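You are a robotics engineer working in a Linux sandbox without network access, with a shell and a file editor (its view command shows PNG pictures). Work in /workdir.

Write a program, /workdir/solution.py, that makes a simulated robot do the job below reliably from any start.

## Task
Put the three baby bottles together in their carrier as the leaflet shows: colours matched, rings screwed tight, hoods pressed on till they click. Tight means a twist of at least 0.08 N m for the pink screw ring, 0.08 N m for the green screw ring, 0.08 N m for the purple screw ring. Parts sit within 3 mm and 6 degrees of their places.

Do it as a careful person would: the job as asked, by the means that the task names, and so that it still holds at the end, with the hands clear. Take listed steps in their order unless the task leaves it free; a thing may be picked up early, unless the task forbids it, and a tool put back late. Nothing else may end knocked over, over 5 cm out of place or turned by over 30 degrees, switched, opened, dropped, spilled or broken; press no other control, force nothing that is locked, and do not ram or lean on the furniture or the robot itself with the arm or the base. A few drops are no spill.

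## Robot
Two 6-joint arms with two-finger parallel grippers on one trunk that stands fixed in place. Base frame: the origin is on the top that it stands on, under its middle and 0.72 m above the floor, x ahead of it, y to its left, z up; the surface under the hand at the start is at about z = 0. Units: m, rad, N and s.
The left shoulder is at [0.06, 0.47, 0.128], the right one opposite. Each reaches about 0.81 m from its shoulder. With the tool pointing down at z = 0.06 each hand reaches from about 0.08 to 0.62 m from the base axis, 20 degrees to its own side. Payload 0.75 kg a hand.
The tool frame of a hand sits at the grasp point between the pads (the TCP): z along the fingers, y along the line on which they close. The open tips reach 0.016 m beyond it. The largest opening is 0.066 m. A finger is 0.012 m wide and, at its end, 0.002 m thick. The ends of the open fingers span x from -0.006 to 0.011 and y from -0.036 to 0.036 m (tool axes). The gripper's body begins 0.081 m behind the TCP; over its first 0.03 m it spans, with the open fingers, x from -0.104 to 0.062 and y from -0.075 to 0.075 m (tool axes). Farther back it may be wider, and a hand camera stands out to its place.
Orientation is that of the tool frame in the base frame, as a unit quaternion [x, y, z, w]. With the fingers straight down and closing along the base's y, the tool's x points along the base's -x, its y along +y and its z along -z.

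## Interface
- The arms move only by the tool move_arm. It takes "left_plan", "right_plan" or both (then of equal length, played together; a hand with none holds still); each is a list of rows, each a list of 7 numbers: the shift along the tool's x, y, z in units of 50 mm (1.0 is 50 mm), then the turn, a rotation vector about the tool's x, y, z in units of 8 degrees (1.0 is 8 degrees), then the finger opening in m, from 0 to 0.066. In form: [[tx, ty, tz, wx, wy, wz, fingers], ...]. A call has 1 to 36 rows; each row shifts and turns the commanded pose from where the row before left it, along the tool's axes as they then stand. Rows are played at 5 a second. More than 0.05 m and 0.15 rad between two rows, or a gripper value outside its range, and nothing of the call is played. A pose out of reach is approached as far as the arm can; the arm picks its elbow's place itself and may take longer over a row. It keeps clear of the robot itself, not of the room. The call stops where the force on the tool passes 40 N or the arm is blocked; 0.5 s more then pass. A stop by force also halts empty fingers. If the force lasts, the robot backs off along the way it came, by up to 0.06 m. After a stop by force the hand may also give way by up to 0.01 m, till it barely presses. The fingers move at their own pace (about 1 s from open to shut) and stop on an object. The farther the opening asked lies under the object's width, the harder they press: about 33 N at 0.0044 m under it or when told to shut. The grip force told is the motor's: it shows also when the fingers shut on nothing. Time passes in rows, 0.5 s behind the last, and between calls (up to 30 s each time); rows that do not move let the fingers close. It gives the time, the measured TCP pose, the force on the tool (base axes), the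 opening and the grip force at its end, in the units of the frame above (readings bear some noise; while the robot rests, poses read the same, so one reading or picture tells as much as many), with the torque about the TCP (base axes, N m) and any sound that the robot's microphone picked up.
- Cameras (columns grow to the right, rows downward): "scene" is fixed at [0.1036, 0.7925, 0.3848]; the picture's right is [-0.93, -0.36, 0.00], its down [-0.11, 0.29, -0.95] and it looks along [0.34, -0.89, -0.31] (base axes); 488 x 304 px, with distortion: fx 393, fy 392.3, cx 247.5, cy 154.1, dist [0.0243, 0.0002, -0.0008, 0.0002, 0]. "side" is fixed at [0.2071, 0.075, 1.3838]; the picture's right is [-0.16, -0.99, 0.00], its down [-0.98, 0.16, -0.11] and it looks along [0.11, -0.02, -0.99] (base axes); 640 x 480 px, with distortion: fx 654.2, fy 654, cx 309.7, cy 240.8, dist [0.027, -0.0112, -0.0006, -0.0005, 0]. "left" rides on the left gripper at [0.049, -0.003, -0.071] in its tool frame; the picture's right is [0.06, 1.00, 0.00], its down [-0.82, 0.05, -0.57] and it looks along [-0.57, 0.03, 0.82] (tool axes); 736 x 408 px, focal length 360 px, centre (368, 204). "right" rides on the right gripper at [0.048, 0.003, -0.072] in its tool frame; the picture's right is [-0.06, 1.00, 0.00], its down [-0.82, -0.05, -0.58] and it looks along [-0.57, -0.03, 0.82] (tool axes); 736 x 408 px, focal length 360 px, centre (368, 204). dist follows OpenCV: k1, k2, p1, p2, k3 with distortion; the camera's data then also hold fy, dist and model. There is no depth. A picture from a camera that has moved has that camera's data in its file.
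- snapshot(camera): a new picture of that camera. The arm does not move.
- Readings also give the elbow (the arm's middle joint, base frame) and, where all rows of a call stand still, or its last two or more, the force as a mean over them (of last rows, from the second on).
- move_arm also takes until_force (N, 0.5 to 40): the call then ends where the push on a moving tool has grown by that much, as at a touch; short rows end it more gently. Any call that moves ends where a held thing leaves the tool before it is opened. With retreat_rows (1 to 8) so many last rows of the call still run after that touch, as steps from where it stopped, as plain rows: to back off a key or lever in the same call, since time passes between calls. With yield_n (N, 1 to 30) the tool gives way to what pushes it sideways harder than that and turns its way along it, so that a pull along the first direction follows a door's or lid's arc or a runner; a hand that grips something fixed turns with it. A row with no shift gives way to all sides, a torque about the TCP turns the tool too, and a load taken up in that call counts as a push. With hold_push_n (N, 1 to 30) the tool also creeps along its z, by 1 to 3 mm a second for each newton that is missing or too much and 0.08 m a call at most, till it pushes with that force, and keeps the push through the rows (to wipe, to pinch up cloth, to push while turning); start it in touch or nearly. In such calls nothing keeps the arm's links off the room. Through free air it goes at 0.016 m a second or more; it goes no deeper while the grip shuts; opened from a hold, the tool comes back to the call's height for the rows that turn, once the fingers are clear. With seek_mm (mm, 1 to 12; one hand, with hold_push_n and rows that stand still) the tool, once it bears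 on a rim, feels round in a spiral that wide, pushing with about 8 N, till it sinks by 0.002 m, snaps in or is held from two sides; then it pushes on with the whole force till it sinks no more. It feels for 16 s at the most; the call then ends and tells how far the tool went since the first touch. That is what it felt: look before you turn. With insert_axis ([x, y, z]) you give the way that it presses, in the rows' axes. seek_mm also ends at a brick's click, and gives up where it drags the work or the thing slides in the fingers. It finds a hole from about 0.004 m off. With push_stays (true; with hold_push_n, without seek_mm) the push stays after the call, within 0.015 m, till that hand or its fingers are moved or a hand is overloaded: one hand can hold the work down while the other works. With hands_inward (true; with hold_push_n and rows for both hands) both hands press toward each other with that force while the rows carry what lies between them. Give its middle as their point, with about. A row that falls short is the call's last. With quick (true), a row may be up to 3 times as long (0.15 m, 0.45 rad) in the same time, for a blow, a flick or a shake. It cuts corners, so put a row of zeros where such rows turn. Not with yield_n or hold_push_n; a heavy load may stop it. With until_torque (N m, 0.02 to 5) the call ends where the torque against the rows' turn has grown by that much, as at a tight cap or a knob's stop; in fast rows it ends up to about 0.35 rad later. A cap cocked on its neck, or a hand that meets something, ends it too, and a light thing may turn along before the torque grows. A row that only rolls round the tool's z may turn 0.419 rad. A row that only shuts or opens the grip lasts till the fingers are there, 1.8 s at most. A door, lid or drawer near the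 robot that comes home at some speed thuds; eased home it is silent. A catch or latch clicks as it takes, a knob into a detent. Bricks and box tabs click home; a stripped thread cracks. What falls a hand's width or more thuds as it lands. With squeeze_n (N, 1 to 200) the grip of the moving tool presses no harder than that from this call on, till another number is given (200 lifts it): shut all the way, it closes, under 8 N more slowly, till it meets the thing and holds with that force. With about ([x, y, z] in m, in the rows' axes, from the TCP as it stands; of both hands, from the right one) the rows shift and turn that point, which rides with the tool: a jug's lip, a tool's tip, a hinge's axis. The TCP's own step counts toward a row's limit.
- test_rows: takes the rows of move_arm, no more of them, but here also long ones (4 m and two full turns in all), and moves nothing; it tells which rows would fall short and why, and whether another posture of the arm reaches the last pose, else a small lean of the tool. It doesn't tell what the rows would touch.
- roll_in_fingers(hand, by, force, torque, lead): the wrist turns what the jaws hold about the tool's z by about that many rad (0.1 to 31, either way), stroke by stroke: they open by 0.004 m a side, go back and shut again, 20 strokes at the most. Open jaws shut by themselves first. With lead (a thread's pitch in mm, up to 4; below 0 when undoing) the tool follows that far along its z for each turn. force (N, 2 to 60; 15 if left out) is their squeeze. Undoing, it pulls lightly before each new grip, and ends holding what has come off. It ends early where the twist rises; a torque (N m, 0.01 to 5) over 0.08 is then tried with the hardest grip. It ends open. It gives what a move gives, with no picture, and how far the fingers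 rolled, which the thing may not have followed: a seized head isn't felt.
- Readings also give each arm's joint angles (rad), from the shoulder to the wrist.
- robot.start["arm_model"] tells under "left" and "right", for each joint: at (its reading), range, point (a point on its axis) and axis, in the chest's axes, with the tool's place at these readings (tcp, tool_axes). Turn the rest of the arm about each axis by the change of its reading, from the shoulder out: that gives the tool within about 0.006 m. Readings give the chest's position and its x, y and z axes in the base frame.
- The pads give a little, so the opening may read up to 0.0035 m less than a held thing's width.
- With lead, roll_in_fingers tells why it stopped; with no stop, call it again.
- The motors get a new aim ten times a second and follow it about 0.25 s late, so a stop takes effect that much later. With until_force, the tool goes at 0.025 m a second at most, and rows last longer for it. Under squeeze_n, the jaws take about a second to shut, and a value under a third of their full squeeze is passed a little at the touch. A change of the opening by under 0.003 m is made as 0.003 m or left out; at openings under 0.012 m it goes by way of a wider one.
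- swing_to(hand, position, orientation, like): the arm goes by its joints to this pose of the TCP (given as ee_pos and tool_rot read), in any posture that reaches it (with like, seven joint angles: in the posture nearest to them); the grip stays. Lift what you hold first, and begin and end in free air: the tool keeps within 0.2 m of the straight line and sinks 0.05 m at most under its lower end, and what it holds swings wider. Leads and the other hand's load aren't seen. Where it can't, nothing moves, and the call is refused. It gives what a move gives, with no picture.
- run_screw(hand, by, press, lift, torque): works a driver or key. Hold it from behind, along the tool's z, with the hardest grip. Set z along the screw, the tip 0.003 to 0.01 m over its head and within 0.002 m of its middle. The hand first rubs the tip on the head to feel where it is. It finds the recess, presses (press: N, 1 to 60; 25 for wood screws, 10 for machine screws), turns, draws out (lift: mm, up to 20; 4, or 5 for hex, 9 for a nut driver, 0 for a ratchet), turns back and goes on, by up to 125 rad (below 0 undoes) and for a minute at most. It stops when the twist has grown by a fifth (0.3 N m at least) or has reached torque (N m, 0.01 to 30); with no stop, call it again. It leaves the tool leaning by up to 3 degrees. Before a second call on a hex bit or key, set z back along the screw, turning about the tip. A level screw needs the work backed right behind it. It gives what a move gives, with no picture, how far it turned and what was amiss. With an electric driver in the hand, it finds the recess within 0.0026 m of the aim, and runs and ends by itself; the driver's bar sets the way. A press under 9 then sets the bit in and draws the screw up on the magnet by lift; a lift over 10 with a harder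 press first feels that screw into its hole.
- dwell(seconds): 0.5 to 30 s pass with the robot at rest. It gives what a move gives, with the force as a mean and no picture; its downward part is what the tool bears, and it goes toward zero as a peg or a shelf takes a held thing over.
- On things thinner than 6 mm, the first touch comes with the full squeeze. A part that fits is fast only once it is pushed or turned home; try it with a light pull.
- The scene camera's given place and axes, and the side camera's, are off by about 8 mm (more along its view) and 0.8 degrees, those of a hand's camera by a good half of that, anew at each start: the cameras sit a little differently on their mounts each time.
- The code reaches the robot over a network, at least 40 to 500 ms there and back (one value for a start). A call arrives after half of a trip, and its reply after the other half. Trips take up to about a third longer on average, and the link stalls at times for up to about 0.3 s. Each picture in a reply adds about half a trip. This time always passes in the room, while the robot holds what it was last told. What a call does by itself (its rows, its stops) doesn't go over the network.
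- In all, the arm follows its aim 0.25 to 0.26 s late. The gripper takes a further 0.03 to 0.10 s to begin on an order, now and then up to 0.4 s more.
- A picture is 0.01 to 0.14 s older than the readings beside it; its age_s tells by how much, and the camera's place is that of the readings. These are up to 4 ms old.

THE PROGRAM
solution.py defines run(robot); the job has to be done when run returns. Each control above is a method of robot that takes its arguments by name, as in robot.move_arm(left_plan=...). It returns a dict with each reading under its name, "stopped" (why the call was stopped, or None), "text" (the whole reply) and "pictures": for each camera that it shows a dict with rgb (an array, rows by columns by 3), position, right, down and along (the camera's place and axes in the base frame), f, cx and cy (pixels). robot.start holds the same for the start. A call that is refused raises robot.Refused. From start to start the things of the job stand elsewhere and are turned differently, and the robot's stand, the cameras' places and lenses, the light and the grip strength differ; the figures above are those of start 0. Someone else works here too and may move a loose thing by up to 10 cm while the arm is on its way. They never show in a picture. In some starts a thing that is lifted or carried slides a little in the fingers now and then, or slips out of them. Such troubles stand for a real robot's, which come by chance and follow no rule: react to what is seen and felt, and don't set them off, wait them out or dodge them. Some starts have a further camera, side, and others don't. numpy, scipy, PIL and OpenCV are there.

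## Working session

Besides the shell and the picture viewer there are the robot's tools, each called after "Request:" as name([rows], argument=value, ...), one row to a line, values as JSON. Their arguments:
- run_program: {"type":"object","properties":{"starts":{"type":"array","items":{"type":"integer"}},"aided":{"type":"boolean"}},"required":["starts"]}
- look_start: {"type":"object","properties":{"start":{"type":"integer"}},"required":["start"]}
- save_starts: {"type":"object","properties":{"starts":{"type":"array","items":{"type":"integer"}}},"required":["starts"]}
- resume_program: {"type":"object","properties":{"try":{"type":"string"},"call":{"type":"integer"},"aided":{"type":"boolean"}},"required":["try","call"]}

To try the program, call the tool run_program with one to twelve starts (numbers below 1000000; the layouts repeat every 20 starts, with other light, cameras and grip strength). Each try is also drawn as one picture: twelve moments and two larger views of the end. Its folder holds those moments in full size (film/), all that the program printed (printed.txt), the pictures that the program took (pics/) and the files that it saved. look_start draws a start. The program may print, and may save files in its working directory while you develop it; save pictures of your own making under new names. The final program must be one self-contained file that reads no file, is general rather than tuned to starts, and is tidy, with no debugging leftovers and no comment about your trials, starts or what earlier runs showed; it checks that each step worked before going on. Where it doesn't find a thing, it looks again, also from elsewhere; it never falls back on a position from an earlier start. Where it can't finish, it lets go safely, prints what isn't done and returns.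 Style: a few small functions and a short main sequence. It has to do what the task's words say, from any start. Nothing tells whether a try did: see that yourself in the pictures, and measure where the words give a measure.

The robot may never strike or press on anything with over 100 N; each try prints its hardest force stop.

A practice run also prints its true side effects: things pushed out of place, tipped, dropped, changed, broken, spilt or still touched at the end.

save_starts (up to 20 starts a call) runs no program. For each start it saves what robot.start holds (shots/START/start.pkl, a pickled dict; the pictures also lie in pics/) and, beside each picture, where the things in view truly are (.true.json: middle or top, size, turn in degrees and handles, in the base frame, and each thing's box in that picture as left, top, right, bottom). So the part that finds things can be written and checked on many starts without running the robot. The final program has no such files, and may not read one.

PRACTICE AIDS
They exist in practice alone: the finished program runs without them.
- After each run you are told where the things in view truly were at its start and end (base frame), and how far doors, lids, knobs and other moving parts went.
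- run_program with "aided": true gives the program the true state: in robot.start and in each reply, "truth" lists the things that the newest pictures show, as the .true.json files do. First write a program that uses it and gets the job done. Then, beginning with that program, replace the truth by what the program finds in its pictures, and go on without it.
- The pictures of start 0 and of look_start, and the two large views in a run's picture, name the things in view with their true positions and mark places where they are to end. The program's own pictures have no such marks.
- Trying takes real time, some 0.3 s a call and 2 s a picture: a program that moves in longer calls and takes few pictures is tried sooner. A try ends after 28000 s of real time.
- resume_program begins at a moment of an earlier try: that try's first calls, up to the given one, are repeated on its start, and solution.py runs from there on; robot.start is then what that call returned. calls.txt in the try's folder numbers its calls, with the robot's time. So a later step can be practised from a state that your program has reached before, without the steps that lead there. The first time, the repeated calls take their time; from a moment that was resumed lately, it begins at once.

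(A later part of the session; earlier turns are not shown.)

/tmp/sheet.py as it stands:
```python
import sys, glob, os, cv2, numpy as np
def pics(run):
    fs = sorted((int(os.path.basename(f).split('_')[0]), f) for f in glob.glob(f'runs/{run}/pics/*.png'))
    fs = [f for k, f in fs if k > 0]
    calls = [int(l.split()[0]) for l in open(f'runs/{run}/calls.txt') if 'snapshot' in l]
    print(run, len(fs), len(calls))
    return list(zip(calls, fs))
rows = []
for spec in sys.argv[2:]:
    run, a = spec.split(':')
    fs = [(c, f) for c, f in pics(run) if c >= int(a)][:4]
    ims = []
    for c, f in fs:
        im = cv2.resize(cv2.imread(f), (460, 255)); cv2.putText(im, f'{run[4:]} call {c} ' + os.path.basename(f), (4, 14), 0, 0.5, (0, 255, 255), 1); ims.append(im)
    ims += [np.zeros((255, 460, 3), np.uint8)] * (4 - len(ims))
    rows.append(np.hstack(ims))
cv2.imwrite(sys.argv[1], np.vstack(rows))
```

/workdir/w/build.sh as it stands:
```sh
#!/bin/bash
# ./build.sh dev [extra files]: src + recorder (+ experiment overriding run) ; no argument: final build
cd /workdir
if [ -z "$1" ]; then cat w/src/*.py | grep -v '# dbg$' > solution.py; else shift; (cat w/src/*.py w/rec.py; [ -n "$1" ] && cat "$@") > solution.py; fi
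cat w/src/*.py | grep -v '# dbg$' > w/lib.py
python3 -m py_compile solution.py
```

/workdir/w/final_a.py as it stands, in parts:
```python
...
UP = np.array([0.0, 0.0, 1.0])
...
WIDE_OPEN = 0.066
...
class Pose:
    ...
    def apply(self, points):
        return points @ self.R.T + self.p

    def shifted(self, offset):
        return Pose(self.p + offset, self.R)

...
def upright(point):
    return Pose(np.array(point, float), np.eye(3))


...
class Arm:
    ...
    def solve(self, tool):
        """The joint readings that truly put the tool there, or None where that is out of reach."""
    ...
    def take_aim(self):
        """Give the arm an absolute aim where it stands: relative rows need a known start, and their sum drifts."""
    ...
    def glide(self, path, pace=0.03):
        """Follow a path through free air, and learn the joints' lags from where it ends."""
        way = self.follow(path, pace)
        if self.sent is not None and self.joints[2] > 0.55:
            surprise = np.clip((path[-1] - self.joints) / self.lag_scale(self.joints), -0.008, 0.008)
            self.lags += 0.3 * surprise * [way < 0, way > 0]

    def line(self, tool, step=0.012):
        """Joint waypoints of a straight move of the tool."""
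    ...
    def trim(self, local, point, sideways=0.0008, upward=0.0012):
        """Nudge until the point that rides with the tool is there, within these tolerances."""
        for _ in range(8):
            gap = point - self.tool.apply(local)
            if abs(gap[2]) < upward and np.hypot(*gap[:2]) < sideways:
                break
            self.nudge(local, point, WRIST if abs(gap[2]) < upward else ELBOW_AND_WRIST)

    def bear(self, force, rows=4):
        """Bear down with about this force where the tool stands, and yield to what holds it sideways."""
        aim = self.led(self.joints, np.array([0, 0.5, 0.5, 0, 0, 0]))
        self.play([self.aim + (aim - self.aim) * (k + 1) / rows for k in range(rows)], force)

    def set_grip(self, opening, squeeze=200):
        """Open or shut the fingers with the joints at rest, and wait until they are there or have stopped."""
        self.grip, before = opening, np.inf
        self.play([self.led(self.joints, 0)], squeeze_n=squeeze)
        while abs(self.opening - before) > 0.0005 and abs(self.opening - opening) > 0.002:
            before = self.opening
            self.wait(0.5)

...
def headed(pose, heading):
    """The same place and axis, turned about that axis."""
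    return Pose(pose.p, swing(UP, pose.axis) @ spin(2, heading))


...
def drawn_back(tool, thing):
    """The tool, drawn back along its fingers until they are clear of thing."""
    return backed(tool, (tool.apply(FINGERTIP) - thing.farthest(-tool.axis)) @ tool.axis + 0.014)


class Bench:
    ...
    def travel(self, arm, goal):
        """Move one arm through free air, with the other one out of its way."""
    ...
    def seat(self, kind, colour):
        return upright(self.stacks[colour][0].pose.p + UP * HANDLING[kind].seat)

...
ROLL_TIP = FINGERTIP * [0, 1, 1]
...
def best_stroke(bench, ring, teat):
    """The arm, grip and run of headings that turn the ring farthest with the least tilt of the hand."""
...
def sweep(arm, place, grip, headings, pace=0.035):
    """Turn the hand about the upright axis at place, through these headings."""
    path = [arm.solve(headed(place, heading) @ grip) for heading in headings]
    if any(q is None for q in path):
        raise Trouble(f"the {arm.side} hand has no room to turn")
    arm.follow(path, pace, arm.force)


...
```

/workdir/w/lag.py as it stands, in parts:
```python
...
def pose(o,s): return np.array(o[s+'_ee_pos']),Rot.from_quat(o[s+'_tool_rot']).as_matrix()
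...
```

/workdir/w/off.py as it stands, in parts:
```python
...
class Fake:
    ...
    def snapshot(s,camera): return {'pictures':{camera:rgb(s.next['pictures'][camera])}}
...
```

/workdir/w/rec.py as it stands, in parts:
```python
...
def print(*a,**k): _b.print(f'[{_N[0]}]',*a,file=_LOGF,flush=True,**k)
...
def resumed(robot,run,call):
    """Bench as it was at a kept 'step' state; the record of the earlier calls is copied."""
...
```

```bash
cd /workdir; cp w/final_a.py solution.py; grep -v TEXT $(ls -d runs/*_start33 | tail -1)/log.txt | cut -c1-200
```

```text
[908] MAP open+ 10 [-0.12 -0.12 -0.1 ] -0.113 lag -0.071 None -1.3 0.5
[911] MAP open+ 20 [-0.11 -0.12 -0.12] -0.117 lag -0.118 None -0.9 -2.3
[914] MAP open+ 30 [-0.07 -0.08 -0.09] -0.08 lag -0.072 None -0.6 -2.0
[917] MAP open+ 40 [-0.13 -0.11 -0.09] -0.11 lag -0.067 None -0.2 0.8
[920] MAP open+ 50 [-0.11 -0.11 -0.14] -0.12 lag -0.052 None -0.2 -0.6
[923] MAP open- 40 [0.11 0.11 0.12] 0.113 lag 0.084 None 0.0 1.0
[926] MAP open- 30 [0.17 0.14 0.09] 0.134 lag 0.048 None 1.7 -2.3
[929] MAP open- 20 [0.08 0.13 0.09] 0.1 lag 0.033 None 1.8 -2.1
[932] MAP open- 10 [0.12 0.11 0.14] 0.123 lag 0.142 None 2.2 0.4
[935] MAP open- 0 [0.09 0.12 0.12] 0.11 lag 0.044 None 2.2 -0.9
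[936] YAW [-107.0, 28.0]
[945] MAP undo 2 [-0.2  -0.1  -0.06] -0.12 lag -0.034 [-105.0, 29.0] 0.1 14.8
[949] MAP undo 4 [-0.2  -0.11 -0.13] -0.147 lag -0.106 [-103.0, 30.0] 0.1 16.1
[953] MAP undo 6 [-0.16 -0.1  -0.15] -0.137 lag -0.032 [-101.0, 31.0] 0.1 13.9
[957] MAP undo 10 [-0.23 -0.14 -0.15] -0.173 lag -0.051 [-97.0, 32.0] 0.0 19.3
[961] MAP undo 15 [-0.19 -0.12 -0.16] -0.157 lag -0.085 [-92.0, 33.0] 0.0 16.0
[965] MAP undo 20 [-0.22 -0.11 -0.13] -0.153 lag -0.035 [-87.0, 35.0] 0.1 15.0
[969] MAP undo 25 [-0.17 -0.13 -0.11] -0.137 lag -0.069 [-82.0, 35.0] 0.1 17.1
[973] MAP undo 30 [-0.13 -0.13 -0.11] -0.124 lag -0.072 [-77.0, 36.0] 0.1 17.8
[977] MAP undo 40 [-0.14 -0.12 -0.13] -0.13 lag -0.026 [-67.0, 37.0] 0.2 18.7
[981] MAP undo 50 [-0.15 -0.09 -0.1 ] -0.113 lag -0.052 [-57.0, 37.0] 0.3 19.2
[985] MAP undo 60 [-0.16 -0.13 -0.16] -0.15 lag -0.089 [-47.0, 37.0] 0.3 19.7
[989] MAP undo 70 [-0.16 -0.1  -0.12] -0.127 lag -0.011 [-36.0, 38.0] 0.4 16.5
[993] MAP undo 80 [-0.16 -0.12 -0.11] -0.13 lag -0.069 [-27.0, 38.0] 0.4 17.9
[997] MAP undo 90 [-0.17 -0.11 -0.09] -0.124 lag -0.085 [-17.0, 39.0] 0.8 18.0
[1001] MAP tight 80 [0.15 0.1  0.13] 0.126 lag 0.083 [-26.0, 39.0] 0.7 17.0
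[1005] MAP tight 70 [0.14 0.11 0.12] 0.123 lag 0.099 [-36.0, 38.0] 0.7 16.0
[1009] MAP tight 60 [0.09 0.12 0.09] 0.1 lag 0.104 [-46.0, 38.0] 0.6 17.7
[1013] MAP tight 50 [0.14 0.08 0.1 ] 0.106 lag 0.068 [-56.0, 38.0] 0.4 14.7
[1017] MAP tight 40 [0.14 0.13 0.11] 0.127 lag 0.084 [-66.0, 37.0] 0.2 17.0
[1021] MAP tight 30 [0.13 0.1  0.1 ] 0.11 lag 0.069 [-76.0, 37.0] 0.2 16.4
[1025] MAP tight 20 [0.17 0.11 0.12] 0.133 lag 0.105 [-86.0, 36.0] 0.2 17.8
[1029] MAP tight 10 [0.15 0.11 0.11] 0.123 lag 0.08 [-96.0, 35.0] 0.1 16.4
[1033] MAP tight 0 [0.25 0.11 0.12] 0.16 lag 0.033 [-106.0, 28.0] 0.1 17.3
[1037] MAP tight -10 [0.2  0.12 0.11] 0.144 lag 0.101 [-116.0, 19.0] 0.0 17.8
[1041] MAP tight -20 [0.24 0.1  0.1 ] 0.147 lag 0.138 [-126.0, 9.0] -0.3 17.2
[1045] MAP tight -30 [0.26 0.07 0.16] 0.163 lag 0.081 [-136.0, -1.0] -0.5 18.1
[1049] MAP tight -40 [0.21 0.12 0.1 ] 0.143 lag 0.035 [-146.0, -11.0] -0.4 18.4
[1054] MAP tight26 -50 [0.32 0.1  0.09] 0.17 lag 0.103 [-155.0, -20.0] -0.9 20.5
[1058] MAP tight26 -60 [0.38 0.13 0.11] 0.207 lag 0.046 [-165.0, -30.0] -1.4 21.7
[1062] MAP tight26 -70 [0.32 0.17 0.14] 0.21 lag 0.103 [-174.0, -39.0] -1.4 21.8
[1067] MAP tight32 -80 [0.31 0.13 0.13] 0.19 lag 0.12 [177.0, -48.0] -3.9 29.9
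[1071] MAP tight32 -90 [0.33 0.16 0.14] 0.21 lag 0.084 [167.0, -58.0] -4.5 30.7
[1075] MAP tight32 -100 [0.33 0.15 0.1 ] 0.194 lag 0.12 [157.0, -68.0] -4.5 26.4
[1079] MAP undo32 -98 [-0.2  -0.12 -0.12] -0.146 lag 0.001 [159.0, -67.0] -4.7 25.2
[1083] MAP undo32 -96 [-0.25 -0.13 -0.14] -0.174 lag 0.002 [161.0, -66.0] -5.0 30.7
[1087] MAP undo32 -94 [-0.19 -0.1  -0.11] -0.133 lag -0.049 [162.0, -65.0] -5.1 29.8
[1091] MAP undo32 -90 [-0.24 -0.16 -0.16] -0.187 lag -0.088 [166.0, -64.0] -5.2 31.5
[1095] MAP undo32 -85 [-0.17 -0.13 -0.12] -0.139 lag -0.029 [171.0, -63.0] -5.2 28.5
[1099] MAP undo32 -80 [-0.22 -0.14 -0.14] -0.167 lag -0.011 [176.0, -62.0] -5.3 30.9
[1103] MAP undo32 -70 [-0.19 -0.12 -0.11] -0.14 lag -0.048 [-174.0, -61.0] -5.2 28.4
[1107] MAP undo32 -60 [-0.13 -0.09 -0.11] -0.109 lag -0.032 [-164.0, -61.0] -5.3 29.8
[1111] MAP undo32 -50 [-0.17 -0.13 -0.14] -0.147 lag -0.048 [-154.0, -60.0] -5.1 28.5
[1115] MAP undo32 -40 [-0.17 -0.14 -0.18] -0.163 lag -0.043 [-144.0, -60.0] -5.2 27.6
[1119] MAP undo32 -30 [-0.15 -0.12 -0.17] -0.146 lag -0.028 [-134.0, -59.0] -5.0 26.0
[1123] MAP undo32 -20 [-0.2  -0.16 -0.1 ] -0.153 lag -0.086 [-124.0, -59.0] -5.1 29.7
[1127] MAP undo32 -10 [-0.13 -0.16 -0.12] -0.136 lag -0.029 [-114.0, -58.0] -5.0 22.3
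[1131] MAP undo32 0 [-0.18 -0.16 -0.11] -0.15 lag -0.014 [-104.0, -58.0] -5.0 30.0
```

```bash
cd /workdir
cat > w/x_undo.py <<'E'

def run(robot):
    bench = resumed(robot, '035_start33', 900)
    for colour, plan in (('pink', ()), ('green', ()), ('purple', (8, 20, 30, 8, 14, 20, 30))):
        ring, teat = bench.stacks[colour][-1], bench.stacks[colour][-2]
        ring.pose = upright(np.r_[ring.pose.p[:2], bench.seat("ring", colour).p[2]])
        arm, grip, headings = best_stroke(bench, ring, teat)
        mid = headings.mean()
        tool = headed(ring.pose, mid + 0.4) @ grip
        bench.travel(arm, arm.solve(drawn_back(tool, teat)))
        arm.glide(arm.line(tool), 0.012)
        tip = tool.apply(ROLL_TIP)
        def rel():
            T = bench.robot.snapshot(camera=arm.side).get('truth', []); T = T['things'] if isinstance(T, dict) else T
            y = [next((t['yaw'] for t in T if colour in t['name'] and k in t['name']), None) for k in ('ring', 'baby')]
            return None if None in y else ((y[0] - y[1] + 180) % 360 - 180, y[1])
        def go(angles):
            out = []
            for a in angles:
                sweep(arm, ring.pose.shifted(UP * (arm.tool.apply(ROLL_TIP) - tip)[2]), grip, [mid + np.radians(a)], 0.025)
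                out.append(arm.twist)
            return np.array(out)
        def regrip(a, force):
            arm.take_aim(); sweep(arm, ring.pose, grip, [mid + np.radians(a)])
            arm.trim(ROLL_TIP, tip, 0.0012, 0.002); arm.set_grip(0); arm.bear(force)
        def release():
            arm.bear(0); arm.set_grip(WIDE_OPEN)
        before = rel()
        regrip(25, 28); tw = go([10, -5, -20, -35]); release()
        print('STOP', colour, before, rel(), tw.round(2))
        if plan:
            print('OPEN+', go(np.arange(-33, 0, 1.5)).mean().round(3), 'OPEN-', go(np.arange(-3, -35, -1.5)).mean().round(3))
            regrip(-30, 24); go([0, 30]); release()
        for force in plan:
            regrip(75, force); tw = go([45, 15, -15, -45, -75]); release()
            a = rel()
            regrip(-30, 24); un = go(np.arange(-28.5, 0.1, 1.5)); b = rel(); un2 = go(np.arange(5, 31, 5)); release()
            print('HOLD', force, 'tight', tw.round(2), a, 'undo', un[1:].reshape(-1)[:18].reshape(3, 6).mean(1).round(3), b, un2.mean().round(3), rel())
        arm.glide(arm.line(drawn_back(arm.tool, teat)), 0.015)
E
w/build.sh dev w/x_undo.py
```

```text
(no output)
```

Request:
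resume_program(try="035_start33", call=900, aided=true)

```text
start 33: the program ran to its end; ended at 2019 s after 451 calls; force stops 0; side effects: none; picture: runs/040_start33/film.png
truly, at the start (base frame, m): pink baby bottle middle [0.428, 0.3, 0.06], turned -117.0 degrees; air valve middle [0.208, 0.121, 0.021], turned -135.0 degrees; rubber teat middle [0.253, 0.035, 0.029], turned -22.0 degrees; green baby bottle middle [0.521, 0.316, 0.06], turned -21.0 degrees; air valve middle [0.265, 0.244, 0.021], turned 89.0 degrees; rubber teat middle [0.138, -0.087, 0.021], turned -74.0 degrees; purple baby bottle middle [0.485, 0.202, 0.06], turned -142.0 degrees; air valve middle [0.213, 0.252, 0.021], turned -1.0 degrees; rubber teat middle [0.267, -0.088, 0.029], turned -161.0 degrees; pink screw ring middle [0.522, -0.237, 0.02], turned 101.0 degrees; pink bottle hood middle [0.5, -0.305, 0.031], turned -87.0 degrees; green screw ring middle [0.422, -0.225, 0.02], turned 139.0 degrees; green bottle hood middle [0.354, -0.349, 0.031], turned -82.0 degrees; purple screw ring middle [0.125, -0.215, 0.012], turned -140.0 degrees; purple bottle hood middle [0.307, -0.221, 0.031], turned -80.0 degrees; bottle carrier middle [0.385, -0.01, 0.026], turned -90.0 degrees
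truly, at the end (base frame, m): pink baby bottle middle [0.384, 0.078, 0.068], turned 39.0 degrees; rubber teat middle [0.383, 0.079, 0.144], turned -156.0 degrees; green baby bottle middle [0.384, -0.011, 0.068], turned 163.0 degrees; rubber teat middle [0.383, -0.099, 0.144], turned -156.0 degrees; purple baby bottle middle [0.383, -0.098, 0.068], turned 108.0 degrees; rubber teat middle [0.384, -0.01, 0.144], turned -172.0 degrees; pink screw ring middle [0.384, 0.078, 0.121], turned 99.0 degrees; pink bottle hood middle [0.5, -0.305, 0.031], turned -87.0 degrees; green screw ring middle [0.384, -0.011, 0.121], turned -156.0 degrees; green bottle hood middle [0.354, -0.349, 0.031], turned -82.0 degrees; purple screw ring middle [0.383, -0.098, 0.121], turned 13.0 degrees; purple bottle hood middle [0.307, -0.221, 0.031], turned -80.0 degrees; bottle carrier middle [0.384, -0.01, 0.026], turned -90.0 degrees; grey work board middle [0.384, -0.01, 0.007], turned -90.0 degrees; purple towel middle [0.309, 0.54, 0.013], its own corners [[0.376, 0.369, 0.007], [0.442, 0.632, 0.003], [0.211, 0.708, 0.005], [0.175, 0.452, 0.003]], 53% lying open; baby bottle leaflet middle [0.679, -0.005, 0.133], turned -90.0 degrees
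```

```bash
cd /workdir; cp w/final_a.py solution.py; grep -v TEXT $(ls -d runs/*_start33 | tail -1)/log.txt | cut -c1-220
```

```text
[916] STOP pink (60.0, 82.0) (61.0, 38.0) [0.28 0.25 0.3  0.23]
[934] STOP green (41.0, -141.0) (41.0, 163.0) [0.46 0.39 0.4  0.32]
[953] STOP purple (-135.0, 28.0) (-135.0, -29.0) [0.26 0.34 0.29 0.46]
[997] OPEN+ -0.101 OPEN- 0.119
[1056] HOLD 8 tight [0.13 0.21 0.26 0.22 0.22] (-135.0, -119.0) undo [-0.19 -0.2  -0.2 ] (-121.0, -103.0) -0.168 (-93.0, -101.0)
[1105] HOLD 20 tight [0.14 0.26 0.4  0.24 0.26] (-135.0, 152.0) undo [-0.21 -0.19 -0.2 ] (-121.0, 168.0) -0.165 (-94.0, 171.0)
[1153] HOLD 30 tight [0.26 0.35 0.37 0.31 0.35] (-135.0, 62.0) undo [-0.21 -0.2  -0.21] (-121.0, 78.0) -0.153 (-95.0, 81.0)
[1203] HOLD 8 tight [0.16 0.21 0.13 0.16 0.16] (-135.0, -28.0) undo [-0.19 -0.21 -0.19] (-121.0, -12.0) -0.167 (-94.0, -9.0)
[1252] HOLD 14 tight [0.23 0.31 0.21 0.32 0.25] (-135.0, -118.0) undo [-0.2  -0.21 -0.18] (-122.0, -101.0) -0.169 (-96.0, -97.0)
[1300] HOLD 20 tight [0.2  0.26 0.29 0.25 0.25] (-135.0, 158.0) undo [-0.2  -0.23 -0.2 ] (-124.0, 175.0) -0.177 (-98.0, 178.0)
[1350] HOLD 30 tight [0.23 0.27 0.3  0.36 0.24] (-135.0, 88.0) undo [-0.21 -0.2  -0.2 ] (-123.0, 105.0) -0.155 (-95.0, 108.0)
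```

```bash
cd /workdir; md5sum solution.py w/final_a.py runs/037_start47/solution.py
```

```text
af81fb3f53e44e13aed55b4358b77471  solution.py
af81fb3f53e44e13aed55b4358b77471  w/final_a.py
af81fb3f53e44e13aed55b4358b77471  runs/037_start47/solution.py
```

Request:
run_program(starts=[48,49,50,51,52,53,54,55], aided=false)

```text
start 48: the program ran to its end; ended at 1682 s after 1003 calls; force stops 0; side effects: none; picture: runs/041_start48/film.png
truly, at the start (base frame, m): pink baby bottle middle [0.523, 0.325, 0.06], turned 49.0 degrees; air valve middle [0.133, 0.079, 0.013], turned -86.0 degrees; rubber teat middle [0.141, 0.0, 0.021], turned 125.0 degrees; green baby bottle middle [0.367, 0.219, 0.06], turned 0.0 degrees; air valve middle [0.256, 0.269, 0.021], turned 10.0 degrees; rubber teat middle [0.251, -0.084, 0.029], turned 97.0 degrees; purple baby bottle middle [0.404, 0.302, 0.06], turned 82.0 degrees; air valve middle [0.194, 0.245, 0.017], turned -88.0 degrees; rubber teat middle [0.211, 0.042, 0.029], turned 9.0 degrees; pink screw ring middle [0.488, -0.214, 0.02], turned -174.0 degrees; pink bottle hood middle [0.522, -0.316, 0.031], turned -154.0 degrees; green screw ring middle [0.4, -0.215, 0.02], turned -92.0 degrees; green bottle hood middle [0.346, -0.284, 0.031], turned -76.0 degrees; purple screw ring middle [0.228, -0.271, 0.02], turned -9.0 degrees; purple bottle hood middle [0.163, -0.18, 0.023], turned 118.0 degrees; bottle carrier middle [0.385, -0.01, 0.026], turned -90.0 degrees
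truly, at the end (base frame, m): pink baby bottle middle [0.385, 0.077, 0.068], turned -117.0 degrees; air valve middle [0.384, -0.098, 0.122], turned 66.0 degrees; rubber teat middle [0.385, 0.077, 0.144], turned -43.0 degrees; green baby bottle middle [0.384, -0.01, 0.068], turned -55.0 degrees; air valve middle [0.384, -0.009, 0.122], turned -83.0 degrees; rubber teat middle [0.384, -0.009, 0.144], turned 24.0 degrees; purple baby bottle middle [0.384, -0.099, 0.068], turned -86.0 degrees; air valve middle [0.385, 0.077, 0.122], turned -135.0 degrees; rubber teat middle [0.385, -0.099, 0.144], turned -154.0 degrees; pink screw ring middle [0.385, 0.077, 0.121], turned -26.0 degrees; pink bottle hood middle [0.385, 0.077, 0.149], turned -48.0 degrees; green screw ring middle [0.384, -0.01, 0.121], turned 62.0 degrees; green bottle hood middle [0.384, -0.01, 0.149], turned -46.0 degrees; purple screw ring middle [0.384, -0.099, 0.121], turned 54.0 degrees; purple bottle hood middle [0.384, -0.099, 0.149], turned 87.0 degrees; purple towel middle [0.309, 0.54, 0.013], its own corners [[0.376, 0.369, 0.007], [0.442, 0.633, 0.003], [0.211, 0.708, 0.005], [0.175, 0.452, 0.003]], 53% lying open
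All three bottles are together.

start 49: the program ran to its end; ended at 1539 s after 995 calls; force stops 0; side effects: none; picture: runs/041_start49/film.png
truly, at the start (base frame, m): pink baby bottle middle [0.544, 0.181, 0.06], turned -118.0 degrees; air valve middle [0.197, -0.065, 0.018], turned 73.0 degrees; rubber teat middle [0.117, 0.035, 0.021], turned -74.0 degrees; green baby bottle middle [0.463, 0.124, 0.06], turned -89.0 degrees; air valve middle [0.276, -0.085, 0.021], turned -45.0 degrees; rubber teat middle [0.181, 0.052, 0.021], turned 71.0 degrees; purple baby bottle middle [0.401, 0.216, 0.06], turned -48.0 degrees; air valve middle [0.117, -0.232, 0.013], turned -159.0 degrees; rubber teat middle [0.21, -0.175, 0.029], turned -149.0 degrees; pink screw ring middle [0.515, -0.32, 0.02], turned 96.0 degrees; pink bottle hood middle [0.327, -0.426, 0.031], turned 103.0 degrees; green screw ring middle [0.465, -0.397, 0.02], turned -178.0 degrees; green bottle hood middle [0.405, -0.329, 0.031], turned -10.0 degrees; purple screw ring middle [0.257, -0.272, 0.02], turned -113.0 degrees; purple bottle hood middle [0.248, -0.44, 0.031], turned 10.0 degrees; bottle carrier middle [0.385, -0.11, 0.026], turned -90.0 degrees
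truly, at the end (base frame, m): pink baby bottle middle [0.384, -0.023, 0.068], turned 123.0 degrees; air valve middle [0.384, -0.11, 0.122], turned 3.0 degrees; rubber teat middle [0.384, -0.024, 0.144], turned 133.0 degrees; green baby bottle middle [0.385, -0.11, 0.068], turned 128.0 degrees; air valve middle [0.384, -0.199, 0.122], turned 82.0 degrees; rubber teat middle [0.384, -0.11, 0.144], turned -56.0 degrees; purple baby bottle middle [0.384, -0.2, 0.068], turned 153.0 degrees; air valve middle [0.384, -0.024, 0.122], turned 134.0 degrees; rubber teat middle [0.384, -0.2, 0.144], turned 63.0 degrees; pink screw ring middle [0.384, -0.023, 0.121], turned -79.0 degrees; pink bottle hood middle [0.384, -0.023, 0.149], turned 148.0 degrees; green screw ring middle [0.385, -0.11, 0.121], turned -80.0 degrees; green bottle hood middle [0.385, -0.11, 0.149], turned 18.0 degrees; purple screw ring middle [0.384, -0.2, 0.121], turned -62.0 degrees; purple bottle hood middle [0.384, -0.2, 0.149], turned 42.0 degrees; purple towel middle [0.309, 0.44, 0.013], its own corners [[0.376, 0.269, 0.007], [0.442, 0.532, 0.003], [0.211, 0.608, 0.005], [0.175, 0.352, 0.003]], 53% lying open
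All three bottles are together.

start 50: the program ran to its end; ended at 2055 s after 1146 calls; force stops 0; side effects: none; picture: runs/041_start50/film.png
truly, at the start (base frame, m): pink baby bottle middle [0.509, 0.287, 0.06], turned 146.0 degrees; air valve middle [0.285, 0.28, 0.021], turned -96.0 degrees; rubber teat middle [0.274, 0.104, 0.029], turned -65.0 degrees; green baby bottle middle [0.363, 0.309, 0.06], turned 52.0 degrees; air valve middle [0.194, 0.066, 0.017], turned -104.0 degrees; rubber teat middle [0.177, -0.048, 0.021], turned 0.0 degrees; purple baby bottle middle [0.379, 0.212, 0.06], turned -16.0 degrees; air valve middle [0.214, 0.221, 0.021], turned -106.0 degrees; rubber teat middle [0.267, 0.036, 0.029], turned 20.0 degrees; pink screw ring middle [0.533, -0.219, 0.02], turned -1.0 degrees; pink bottle hood middle [0.525, -0.341, 0.031], turned -69.0 degrees; green screw ring middle [0.438, -0.286, 0.02], turned -163.0 degrees; green bottle hood middle [0.355, -0.335, 0.031], turned -149.0 degrees; purple screw ring middle [0.288, -0.178, 0.02], turned -115.0 degrees; purple bottle hood middle [0.234, -0.292, 0.031], turned 42.0 degrees; bottle carrier middle [0.385, -0.01, 0.026], turned -90.0 degrees
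truly, at the end (base frame, m): pink baby bottle middle [0.383, 0.079, 0.068], turned -13.0 degrees; air valve middle [0.384, 0.078, 0.122], turned 119.0 degrees; rubber teat middle [0.384, -0.01, 0.144], turned 129.0 degrees; green baby bottle middle [0.384, -0.01, 0.068], turned -135.0 degrees; air valve middle [0.385, -0.097, 0.122], turned 146.0 degrees; rubber teat middle [0.385, -0.097, 0.144], turned -140.0 degrees; purple baby bottle middle [0.385, -0.098, 0.068], turned -117.0 degrees; air valve middle [0.384, -0.011, 0.122], turned 101.0 degrees; rubber teat middle [0.384, 0.078, 0.144], turned -111.0 degrees; pink screw ring middle [0.383, 0.079, 0.121], turned -23.0 degrees; pink bottle hood middle [0.383, 0.079, 0.149], turned 54.0 degrees; green screw ring middle [0.384, -0.01, 0.121], turned -79.0 degrees; green bottle hood middle [0.384, -0.01, 0.149], turned -92.0 degrees; purple screw ring middle [0.385, -0.098, 0.121], turned 178.0 degrees; purple bottle hood middle [0.385, -0.098, 0.149], turned 43.0 degrees; purple towel middle [0.309, 0.54, 0.013], its own corners [[0.376, 0.369, 0.007], [0.442, 0.633, 0.003], [0.211, 0.708, 0.005], [0.175, 0.452, 0.003]], 53% lying open
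Trying again, as the green hood does not sit in the right hand.
All three bottles are together.

start 51: the program ran to its end; ended at 1841 s after 1103 calls; force stops 0; side effects: none; picture: runs/041_start51/film.png
truly, at the start (base frame, m): pink baby bottle middle [0.554, 0.38, 0.06], turned 54.0 degrees; air valve middle [0.252, 0.353, 0.021], turned -68.0 degrees; rubber teat middle [0.208, -0.069, 0.029], turned 1.0 degrees; green baby bottle middle [0.349, 0.383, 0.06], turned 86.0 degrees; air valve middle [0.106, 0.244, 0.013], turned 153.0 degrees; rubber teat middle [0.215, 0.129, 0.029], turned 87.0 degrees; purple baby bottle middle [0.446, 0.305, 0.06], turned -154.0 degrees; air valve middle [0.279, 0.168, 0.021], turned -1.0 degrees; rubber teat middle [0.254, 0.067, 0.029], turned 40.0 degrees; pink screw ring middle [0.5, -0.115, 0.02], turned -94.0 degrees; pink bottle hood middle [0.481, -0.204, 0.031], turned -169.0 degrees; green screw ring middle [0.377, -0.124, 0.02], turned 83.0 degrees; green bottle hood middle [0.4, -0.247, 0.031], turned -31.0 degrees; purple screw ring middle [0.291, -0.208, 0.02], turned 92.0 degrees; purple bottle hood middle [0.208, -0.172, 0.031], turned 104.0 degrees; bottle carrier middle [0.385, 0.09, 0.026], turned -90.0 degrees
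truly, at the end (base frame, m): pink baby bottle middle [0.385, 0.179, 0.068], turned -120.0 degrees; air valve middle [0.385, 0.179, 0.122], turned 146.0 degrees; rubber teat middle [0.384, 0.091, 0.144], turned 94.0 degrees; green baby bottle middle [0.384, 0.091, 0.068], turned 121.0 degrees; air valve middle [0.384, 0.003, 0.122], turned 129.0 degrees; rubber teat middle [0.386, 0.179, 0.144], turned -30.0 degrees; purple baby bottle middle [0.383, 0.003, 0.068], turned 140.0 degrees; air valve middle [0.384, 0.091, 0.122], turned 168.0 degrees; rubber teat middle [0.384, 0.003, 0.144], turned -14.0 degrees; pink screw ring middle [0.385, 0.179, 0.121], turned -14.0 degrees; pink bottle hood middle [0.385, 0.179, 0.149], turned -98.0 degrees; green screw ring middle [0.384, 0.091, 0.121], turned 57.0 degrees; green bottle hood middle [0.384, 0.091, 0.149], turned 30.0 degrees; purple screw ring middle [0.383, 0.003, 0.121], turned -81.0 degrees; purple bottle hood middle [0.383, 0.003, 0.149], turned 106.0 degrees; purple towel middle [0.309, 0.64, 0.013], its own corners [[0.376, 0.469, 0.007], [0.442, 0.732, 0.003], [0.211, 0.808, 0.005], [0.175, 0.552, 0.003]], 53% lying open
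Trying again, as the pink hood is not where it was.
All three bottles are together.

start 52: the program ran to its end; ended at 1619 s after 1005 calls; force stops 0; side effects: none; picture: runs/041_start52/film.png
truly, at the start (base frame, m): pink baby bottle middle [0.41, 0.321, 0.06], turned -32.0 degrees; air valve middle [0.249, 0.288, 0.021], turned -163.0 degrees; rubber teat middle [0.286, 0.216, 0.029], turned 80.0 degrees; green baby bottle middle [0.496, 0.325, 0.06], turned 50.0 degrees; air valve middle [0.198, 0.117, 0.018], turned 61.0 degrees; rubber teat middle [0.15, 0.226, 0.021], turned -3.0 degrees; purple baby bottle middle [0.505, 0.214, 0.06], turned 178.0 degrees; air valve middle [0.27, -0.053, 0.021], turned 73.0 degrees; rubber teat middle [0.157, -0.018, 0.021], turned -23.0 degrees; pink screw ring middle [0.468, -0.232, 0.02], turned -94.0 degrees; pink bottle hood middle [0.5, -0.305, 0.031], turned -87.0 degrees; green screw ring middle [0.357, -0.24, 0.02], turned -97.0 degrees; green bottle hood middle [0.373, -0.329, 0.031], turned 147.0 degrees; purple screw ring middle [0.276, -0.327, 0.02], turned -43.0 degrees; purple bottle hood middle [0.197, -0.246, 0.029], turned -36.0 degrees; bottle carrier middle [0.385, -0.01, 0.026], turned -90.0 degrees
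truly, at the end (base frame, m): pink baby bottle middle [0.385, 0.078, 0.068], turned 166.0 degrees; air valve middle [0.386, 0.078, 0.122], turned 50.0 degrees; rubber teat middle [0.385, -0.01, 0.144], turned 4.0 degrees; green baby bottle middle [0.384, -0.01, 0.068], turned -63.0 degrees; air valve middle [0.384, -0.01, 0.122], turned 89.0 degrees; rubber teat middle [0.385, 0.078, 0.144], turned -120.0 degrees; purple baby bottle middle [0.384, -0.097, 0.068], turned -14.0 degrees; air valve middle [0.383, -0.097, 0.122], turned 165.0 degrees; rubber teat middle [0.383, -0.098, 0.144], turned 174.0 degrees; pink screw ring middle [0.385, 0.078, 0.121], turned 90.0 degrees; pink bottle hood middle [0.385, 0.078, 0.149], turned 16.0 degrees; green screw ring middle [0.384, -0.01, 0.121], turned 0.0 degrees; green bottle hood middle [0.384, -0.01, 0.149], turned 178.0 degrees; purple screw ring middle [0.384, -0.097, 0.121], turned 35.0 degrees; purple bottle hood middle [0.384, -0.097, 0.149], turned -79.0 degrees; purple towel middle [0.309, 0.54, 0.013], its own corners [[0.376, 0.369, 0.007], [0.442, 0.633, 0.003], [0.211, 0.708, 0.005], [0.175, 0.452, 0.003]], 53% lying open
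All three bottles are together.

start 53: the program ran to its end; ended at 1588 s after 1023 calls; force stops 0; side effects: none; picture: runs/041_start53/film.png
truly, at the start (base frame, m): pink baby bottle middle [0.428, 0.3, 0.06], turned -117.0 degrees; air valve middle [0.208, 0.121, 0.021], turned -135.0 degrees; rubber teat middle [0.253, 0.035, 0.029], turned -22.0 degrees; green baby bottle middle [0.521, 0.316, 0.06], turned -21.0 degrees; air valve middle [0.265, 0.244, 0.021], turned 89.0 degrees; rubber teat middle [0.138, -0.087, 0.021], turned -74.0 degrees; purple baby bottle middle [0.485, 0.202, 0.06], turned -142.0 degrees; air valve middle [0.213, 0.252, 0.021], turned -1.0 degrees; rubber teat middle [0.267, -0.088, 0.029], turned -161.0 degrees; pink screw ring middle [0.522, -0.237, 0.02], turned 101.0 degrees; pink bottle hood middle [0.5, -0.305, 0.031], turned -87.0 degrees; green screw ring middle [0.422, -0.225, 0.02], turned 139.0 degrees; green bottle hood middle [0.354, -0.349, 0.031], turned -82.0 degrees; purple screw ring middle [0.125, -0.215, 0.012], turned -140.0 degrees; purple bottle hood middle [0.307, -0.221, 0.031], turned -80.0 degrees; bottle carrier middle [0.385, -0.01, 0.026], turned -90.0 degrees
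truly, at the end (base frame, m): pink baby bottle middle [0.384, 0.077, 0.068], turned 94.0 degrees; air valve middle [0.385, -0.099, 0.122], turned 92.0 degrees; rubber teat middle [0.385, -0.011, 0.144], turned -78.0 degrees; green baby bottle middle [0.385, -0.011, 0.068], turned -105.0 degrees; air valve middle [0.385, -0.011, 0.122], turned 37.0 degrees; rubber teat middle [0.384, 0.078, 0.144], turned -177.0 degrees; purple baby bottle middle [0.385, -0.099, 0.068], turned 42.0 degrees; air valve middle [0.384, 0.078, 0.122], turned -151.0 degrees; rubber teat middle [0.385, -0.099, 0.144], turned -23.0 degrees; pink screw ring middle [0.384, 0.077, 0.121], turned 161.0 degrees; pink bottle hood middle [0.384, 0.077, 0.149], turned 3.0 degrees; green screw ring middle [0.385, -0.011, 0.121], turned -64.0 degrees; green bottle hood middle [0.385, -0.011, 0.149], turned -52.0 degrees; purple screw ring middle [0.385, -0.099, 0.121], turned -106.0 degrees; purple bottle hood middle [0.385, -0.099, 0.149], turned -67.0 degrees; purple towel middle [0.309, 0.54, 0.013], its own corners [[0.376, 0.369, 0.007], [0.442, 0.632, 0.003], [0.211, 0.708, 0.005], [0.175, 0.452, 0.003]], 53% lying open
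All three bottles are together.

start 54: the program ran to its end; ended at 1451 s after 1007 calls; force stops 0; side effects: none; picture: runs/041_start54/film.png
truly, at the start (base frame, m): pink baby bottle middle [0.514, 0.313, 0.06], turned -24.0 degrees; air valve middle [0.277, 0.223, 0.021], turned -157.0 degrees; rubber teat middle [0.212, 0.261, 0.029], turned 45.0 degrees; green baby bottle middle [0.472, 0.217, 0.06], turned 94.0 degrees; air valve middle [0.274, 0.026, 0.021], turned 43.0 degrees; rubber teat middle [0.192, 0.141, 0.025], turned -150.0 degrees; purple baby bottle middle [0.355, 0.254, 0.06], turned 59.0 degrees; air valve middle [0.195, -0.006, 0.017], turned -10.0 degrees; rubber teat middle [0.246, -0.075, 0.029], turned -61.0 degrees; pink screw ring middle [0.332, -0.297, 0.02], turned -82.0 degrees; pink bottle hood middle [0.536, -0.214, 0.031], turned 69.0 degrees; green screw ring middle [0.4, -0.215, 0.02], turned -92.0 degrees; green bottle hood middle [0.4, -0.305, 0.031], turned -84.0 degrees; purple screw ring middle [0.213, -0.28, 0.02], turned 129.0 degrees; purple bottle hood middle [0.237, -0.179, 0.031], turned 86.0 degrees; bottle carrier middle [0.385, -0.01, 0.026], turned -90.0 degrees
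truly, at the end (base frame, m): pink baby bottle middle [0.384, 0.078, 0.068], turned 143.0 degrees; air valve middle [0.384, 0.078, 0.122], turned 27.0 degrees; rubber teat middle [0.384, 0.078, 0.144], turned -117.0 degrees; green baby bottle middle [0.383, -0.01, 0.068], turned 9.0 degrees; air valve middle [0.384, -0.01, 0.122], turned -32.0 degrees; rubber teat middle [0.384, -0.01, 0.144], turned -107.0 degrees; purple baby bottle middle [0.384, -0.099, 0.068], turned 2.0 degrees; air valve middle [0.385, -0.1, 0.122], turned -36.0 degrees; rubber teat middle [0.384, -0.1, 0.144], turned -178.0 degrees; pink screw ring middle [0.384, 0.078, 0.121], turned 8.0 degrees; pink bottle hood middle [0.384, 0.078, 0.149], turned -20.0 degrees; green screw ring middle [0.383, -0.01, 0.121], turned 3.0 degrees; green bottle hood middle [0.383, -0.01, 0.149], turned -54.0 degrees; purple screw ring middle [0.384, -0.099, 0.121], turned -138.0 degrees; purple bottle hood middle [0.384, -0.099, 0.149], turned 54.0 degrees; purple towel middle [0.309, 0.54, 0.013], its own corners [[0.376, 0.369, 0.007], [0.442, 0.633, 0.003], [0.211, 0.708, 0.005], [0.175, 0.452, 0.003]], 53% lying open
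All three bottles are together.

start 55: the program ran to its end; ended at 1646 s after 1094 calls; force stops 0; side effects: none; picture: runs/041_start55/film.png
truly, at the start (base frame, m): pink baby bottle middle [0.541, 0.303, 0.06], turned -167.0 degrees; air valve middle [0.285, 0.28, 0.021], turned -96.0 degrees; rubber teat middle [0.216, 0.145, 0.029], turned 74.0 degrees; green baby bottle middle [0.378, 0.192, 0.06], turned 120.0 degrees; air valve middle [0.209, 0.254, 0.021], turned 128.0 degrees; rubber teat middle [0.124, 0.041, 0.021], turned -11.0 degrees; purple baby bottle middle [0.381, 0.29, 0.06], turned 60.0 degrees; air valve middle [0.29, 0.068, 0.021], turned -50.0 degrees; rubber teat middle [0.229, -0.088, 0.029], turned 166.0 degrees; pink screw ring middle [0.457, -0.213, 0.02], turned 98.0 degrees; pink bottle hood middle [0.506, -0.324, 0.031], turned -77.0 degrees; green screw ring middle [0.382, -0.223, 0.02], turned -146.0 degrees; green bottle hood middle [0.384, -0.315, 0.031], turned 58.0 degrees; purple screw ring middle [0.191, -0.192, 0.017], turned 72.0 degrees; purple bottle hood middle [0.285, -0.343, 0.031], turned -165.0 degrees; bottle carrier middle [0.385, -0.01, 0.026], turned -90.0 degrees
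truly, at the end (base frame, m): pink baby bottle middle [0.384, 0.078, 0.068], turned 87.0 degrees; air valve middle [0.384, 0.078, 0.122], turned 123.0 degrees; rubber teat middle [0.384, 0.078, 0.144], turned -1.0 degrees; green baby bottle middle [0.384, -0.011, 0.068], turned 77.0 degrees; air valve middle [0.385, -0.01, 0.122], turned 102.0 degrees; rubber teat middle [0.385, -0.099, 0.144], turned -73.0 degrees; purple baby bottle middle [0.384, -0.099, 0.068], turned -118.0 degrees; air valve middle [0.384, -0.099, 0.122], turned 40.0 degrees; rubber teat middle [0.385, -0.011, 0.144], turned 155.0 degrees; pink screw ring middle [0.384, 0.078, 0.121], turned -127.0 degrees; pink bottle hood middle [0.384, 0.078, 0.149], turned 32.0 degrees; green screw ring middle [0.384, -0.011, 0.121], turned 36.0 degrees; green bottle hood middle [0.384, -0.011, 0.149], turned 88.0 degrees; purple screw ring middle [0.384, -0.099, 0.121], turned 176.0 degrees; purple bottle hood middle [0.384, -0.099, 0.149], turned -151.0 degrees; purple towel middle [0.309, 0.54, 0.013], its own corners [[0.376, 0.369, 0.007], [0.442, 0.632, 0.003], [0.211, 0.708, 0.005], [0.175, 0.452, 0.003]], 53% lying open
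Trying again, as the amber teat is not where it was.
All three bottles are together.
```

```bash
cd /workdir; md5sum solution.py; cat runs/036_start*/printed.txt runs/037_start*/printed.txt runs/041_start*/printed.txt | cut -c1-90 | sort | uniq -c
ev(){ awk '{print $1,$2,$4}' runs/$1/calls.txt | awk 'p=="dwell" && $3=="swing_to" {print $1} {p=$3}' | head -n -2; }
specs=""; for r in 041_start50 041_start51 041_start55 036_start37 036_start39 036_start41; do c=$(ev $r | head -1); a=$(grep snapshot runs/$r/calls.txt | awk -v c=$c '$1<c {print $1}' | tail -2 | head -1); echo $r $c $a; specs="$specs $r:$a"; done; python3 /tmp/sheet.py /tmp/ev.png $specs
```

```text
af81fb3f53e44e13aed55b4358b77471  solution.py
     20 All three bottles are together.
      1 Trying again, as the amber teat is not where it was.
      1 Trying again, as the blue valve is not where it was.
      1 Trying again, as the green hood does not sit in the right hand.
      2 Trying again, as the left arm was stopped: stopped in row 4 (left hand): the held thing le
      4 Trying again, as the pink hood is not where it was.
      1 Trying again, as the pink ring does not go in.
      1 Trying again, as the pink ring is not where it was.
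      1 Trying again, as the purple hood does not sit in the right hand.
041_start50 936 926
041_start51 1007 1002
041_start55 357 352
036_start37 948 943
036_start39 718 713
036_start41 985 979
041_start50 194 194
041_start51 194 194
041_start55 188 188
036_start37 195 195
036_start39 195 195
036_start41 194 194
```

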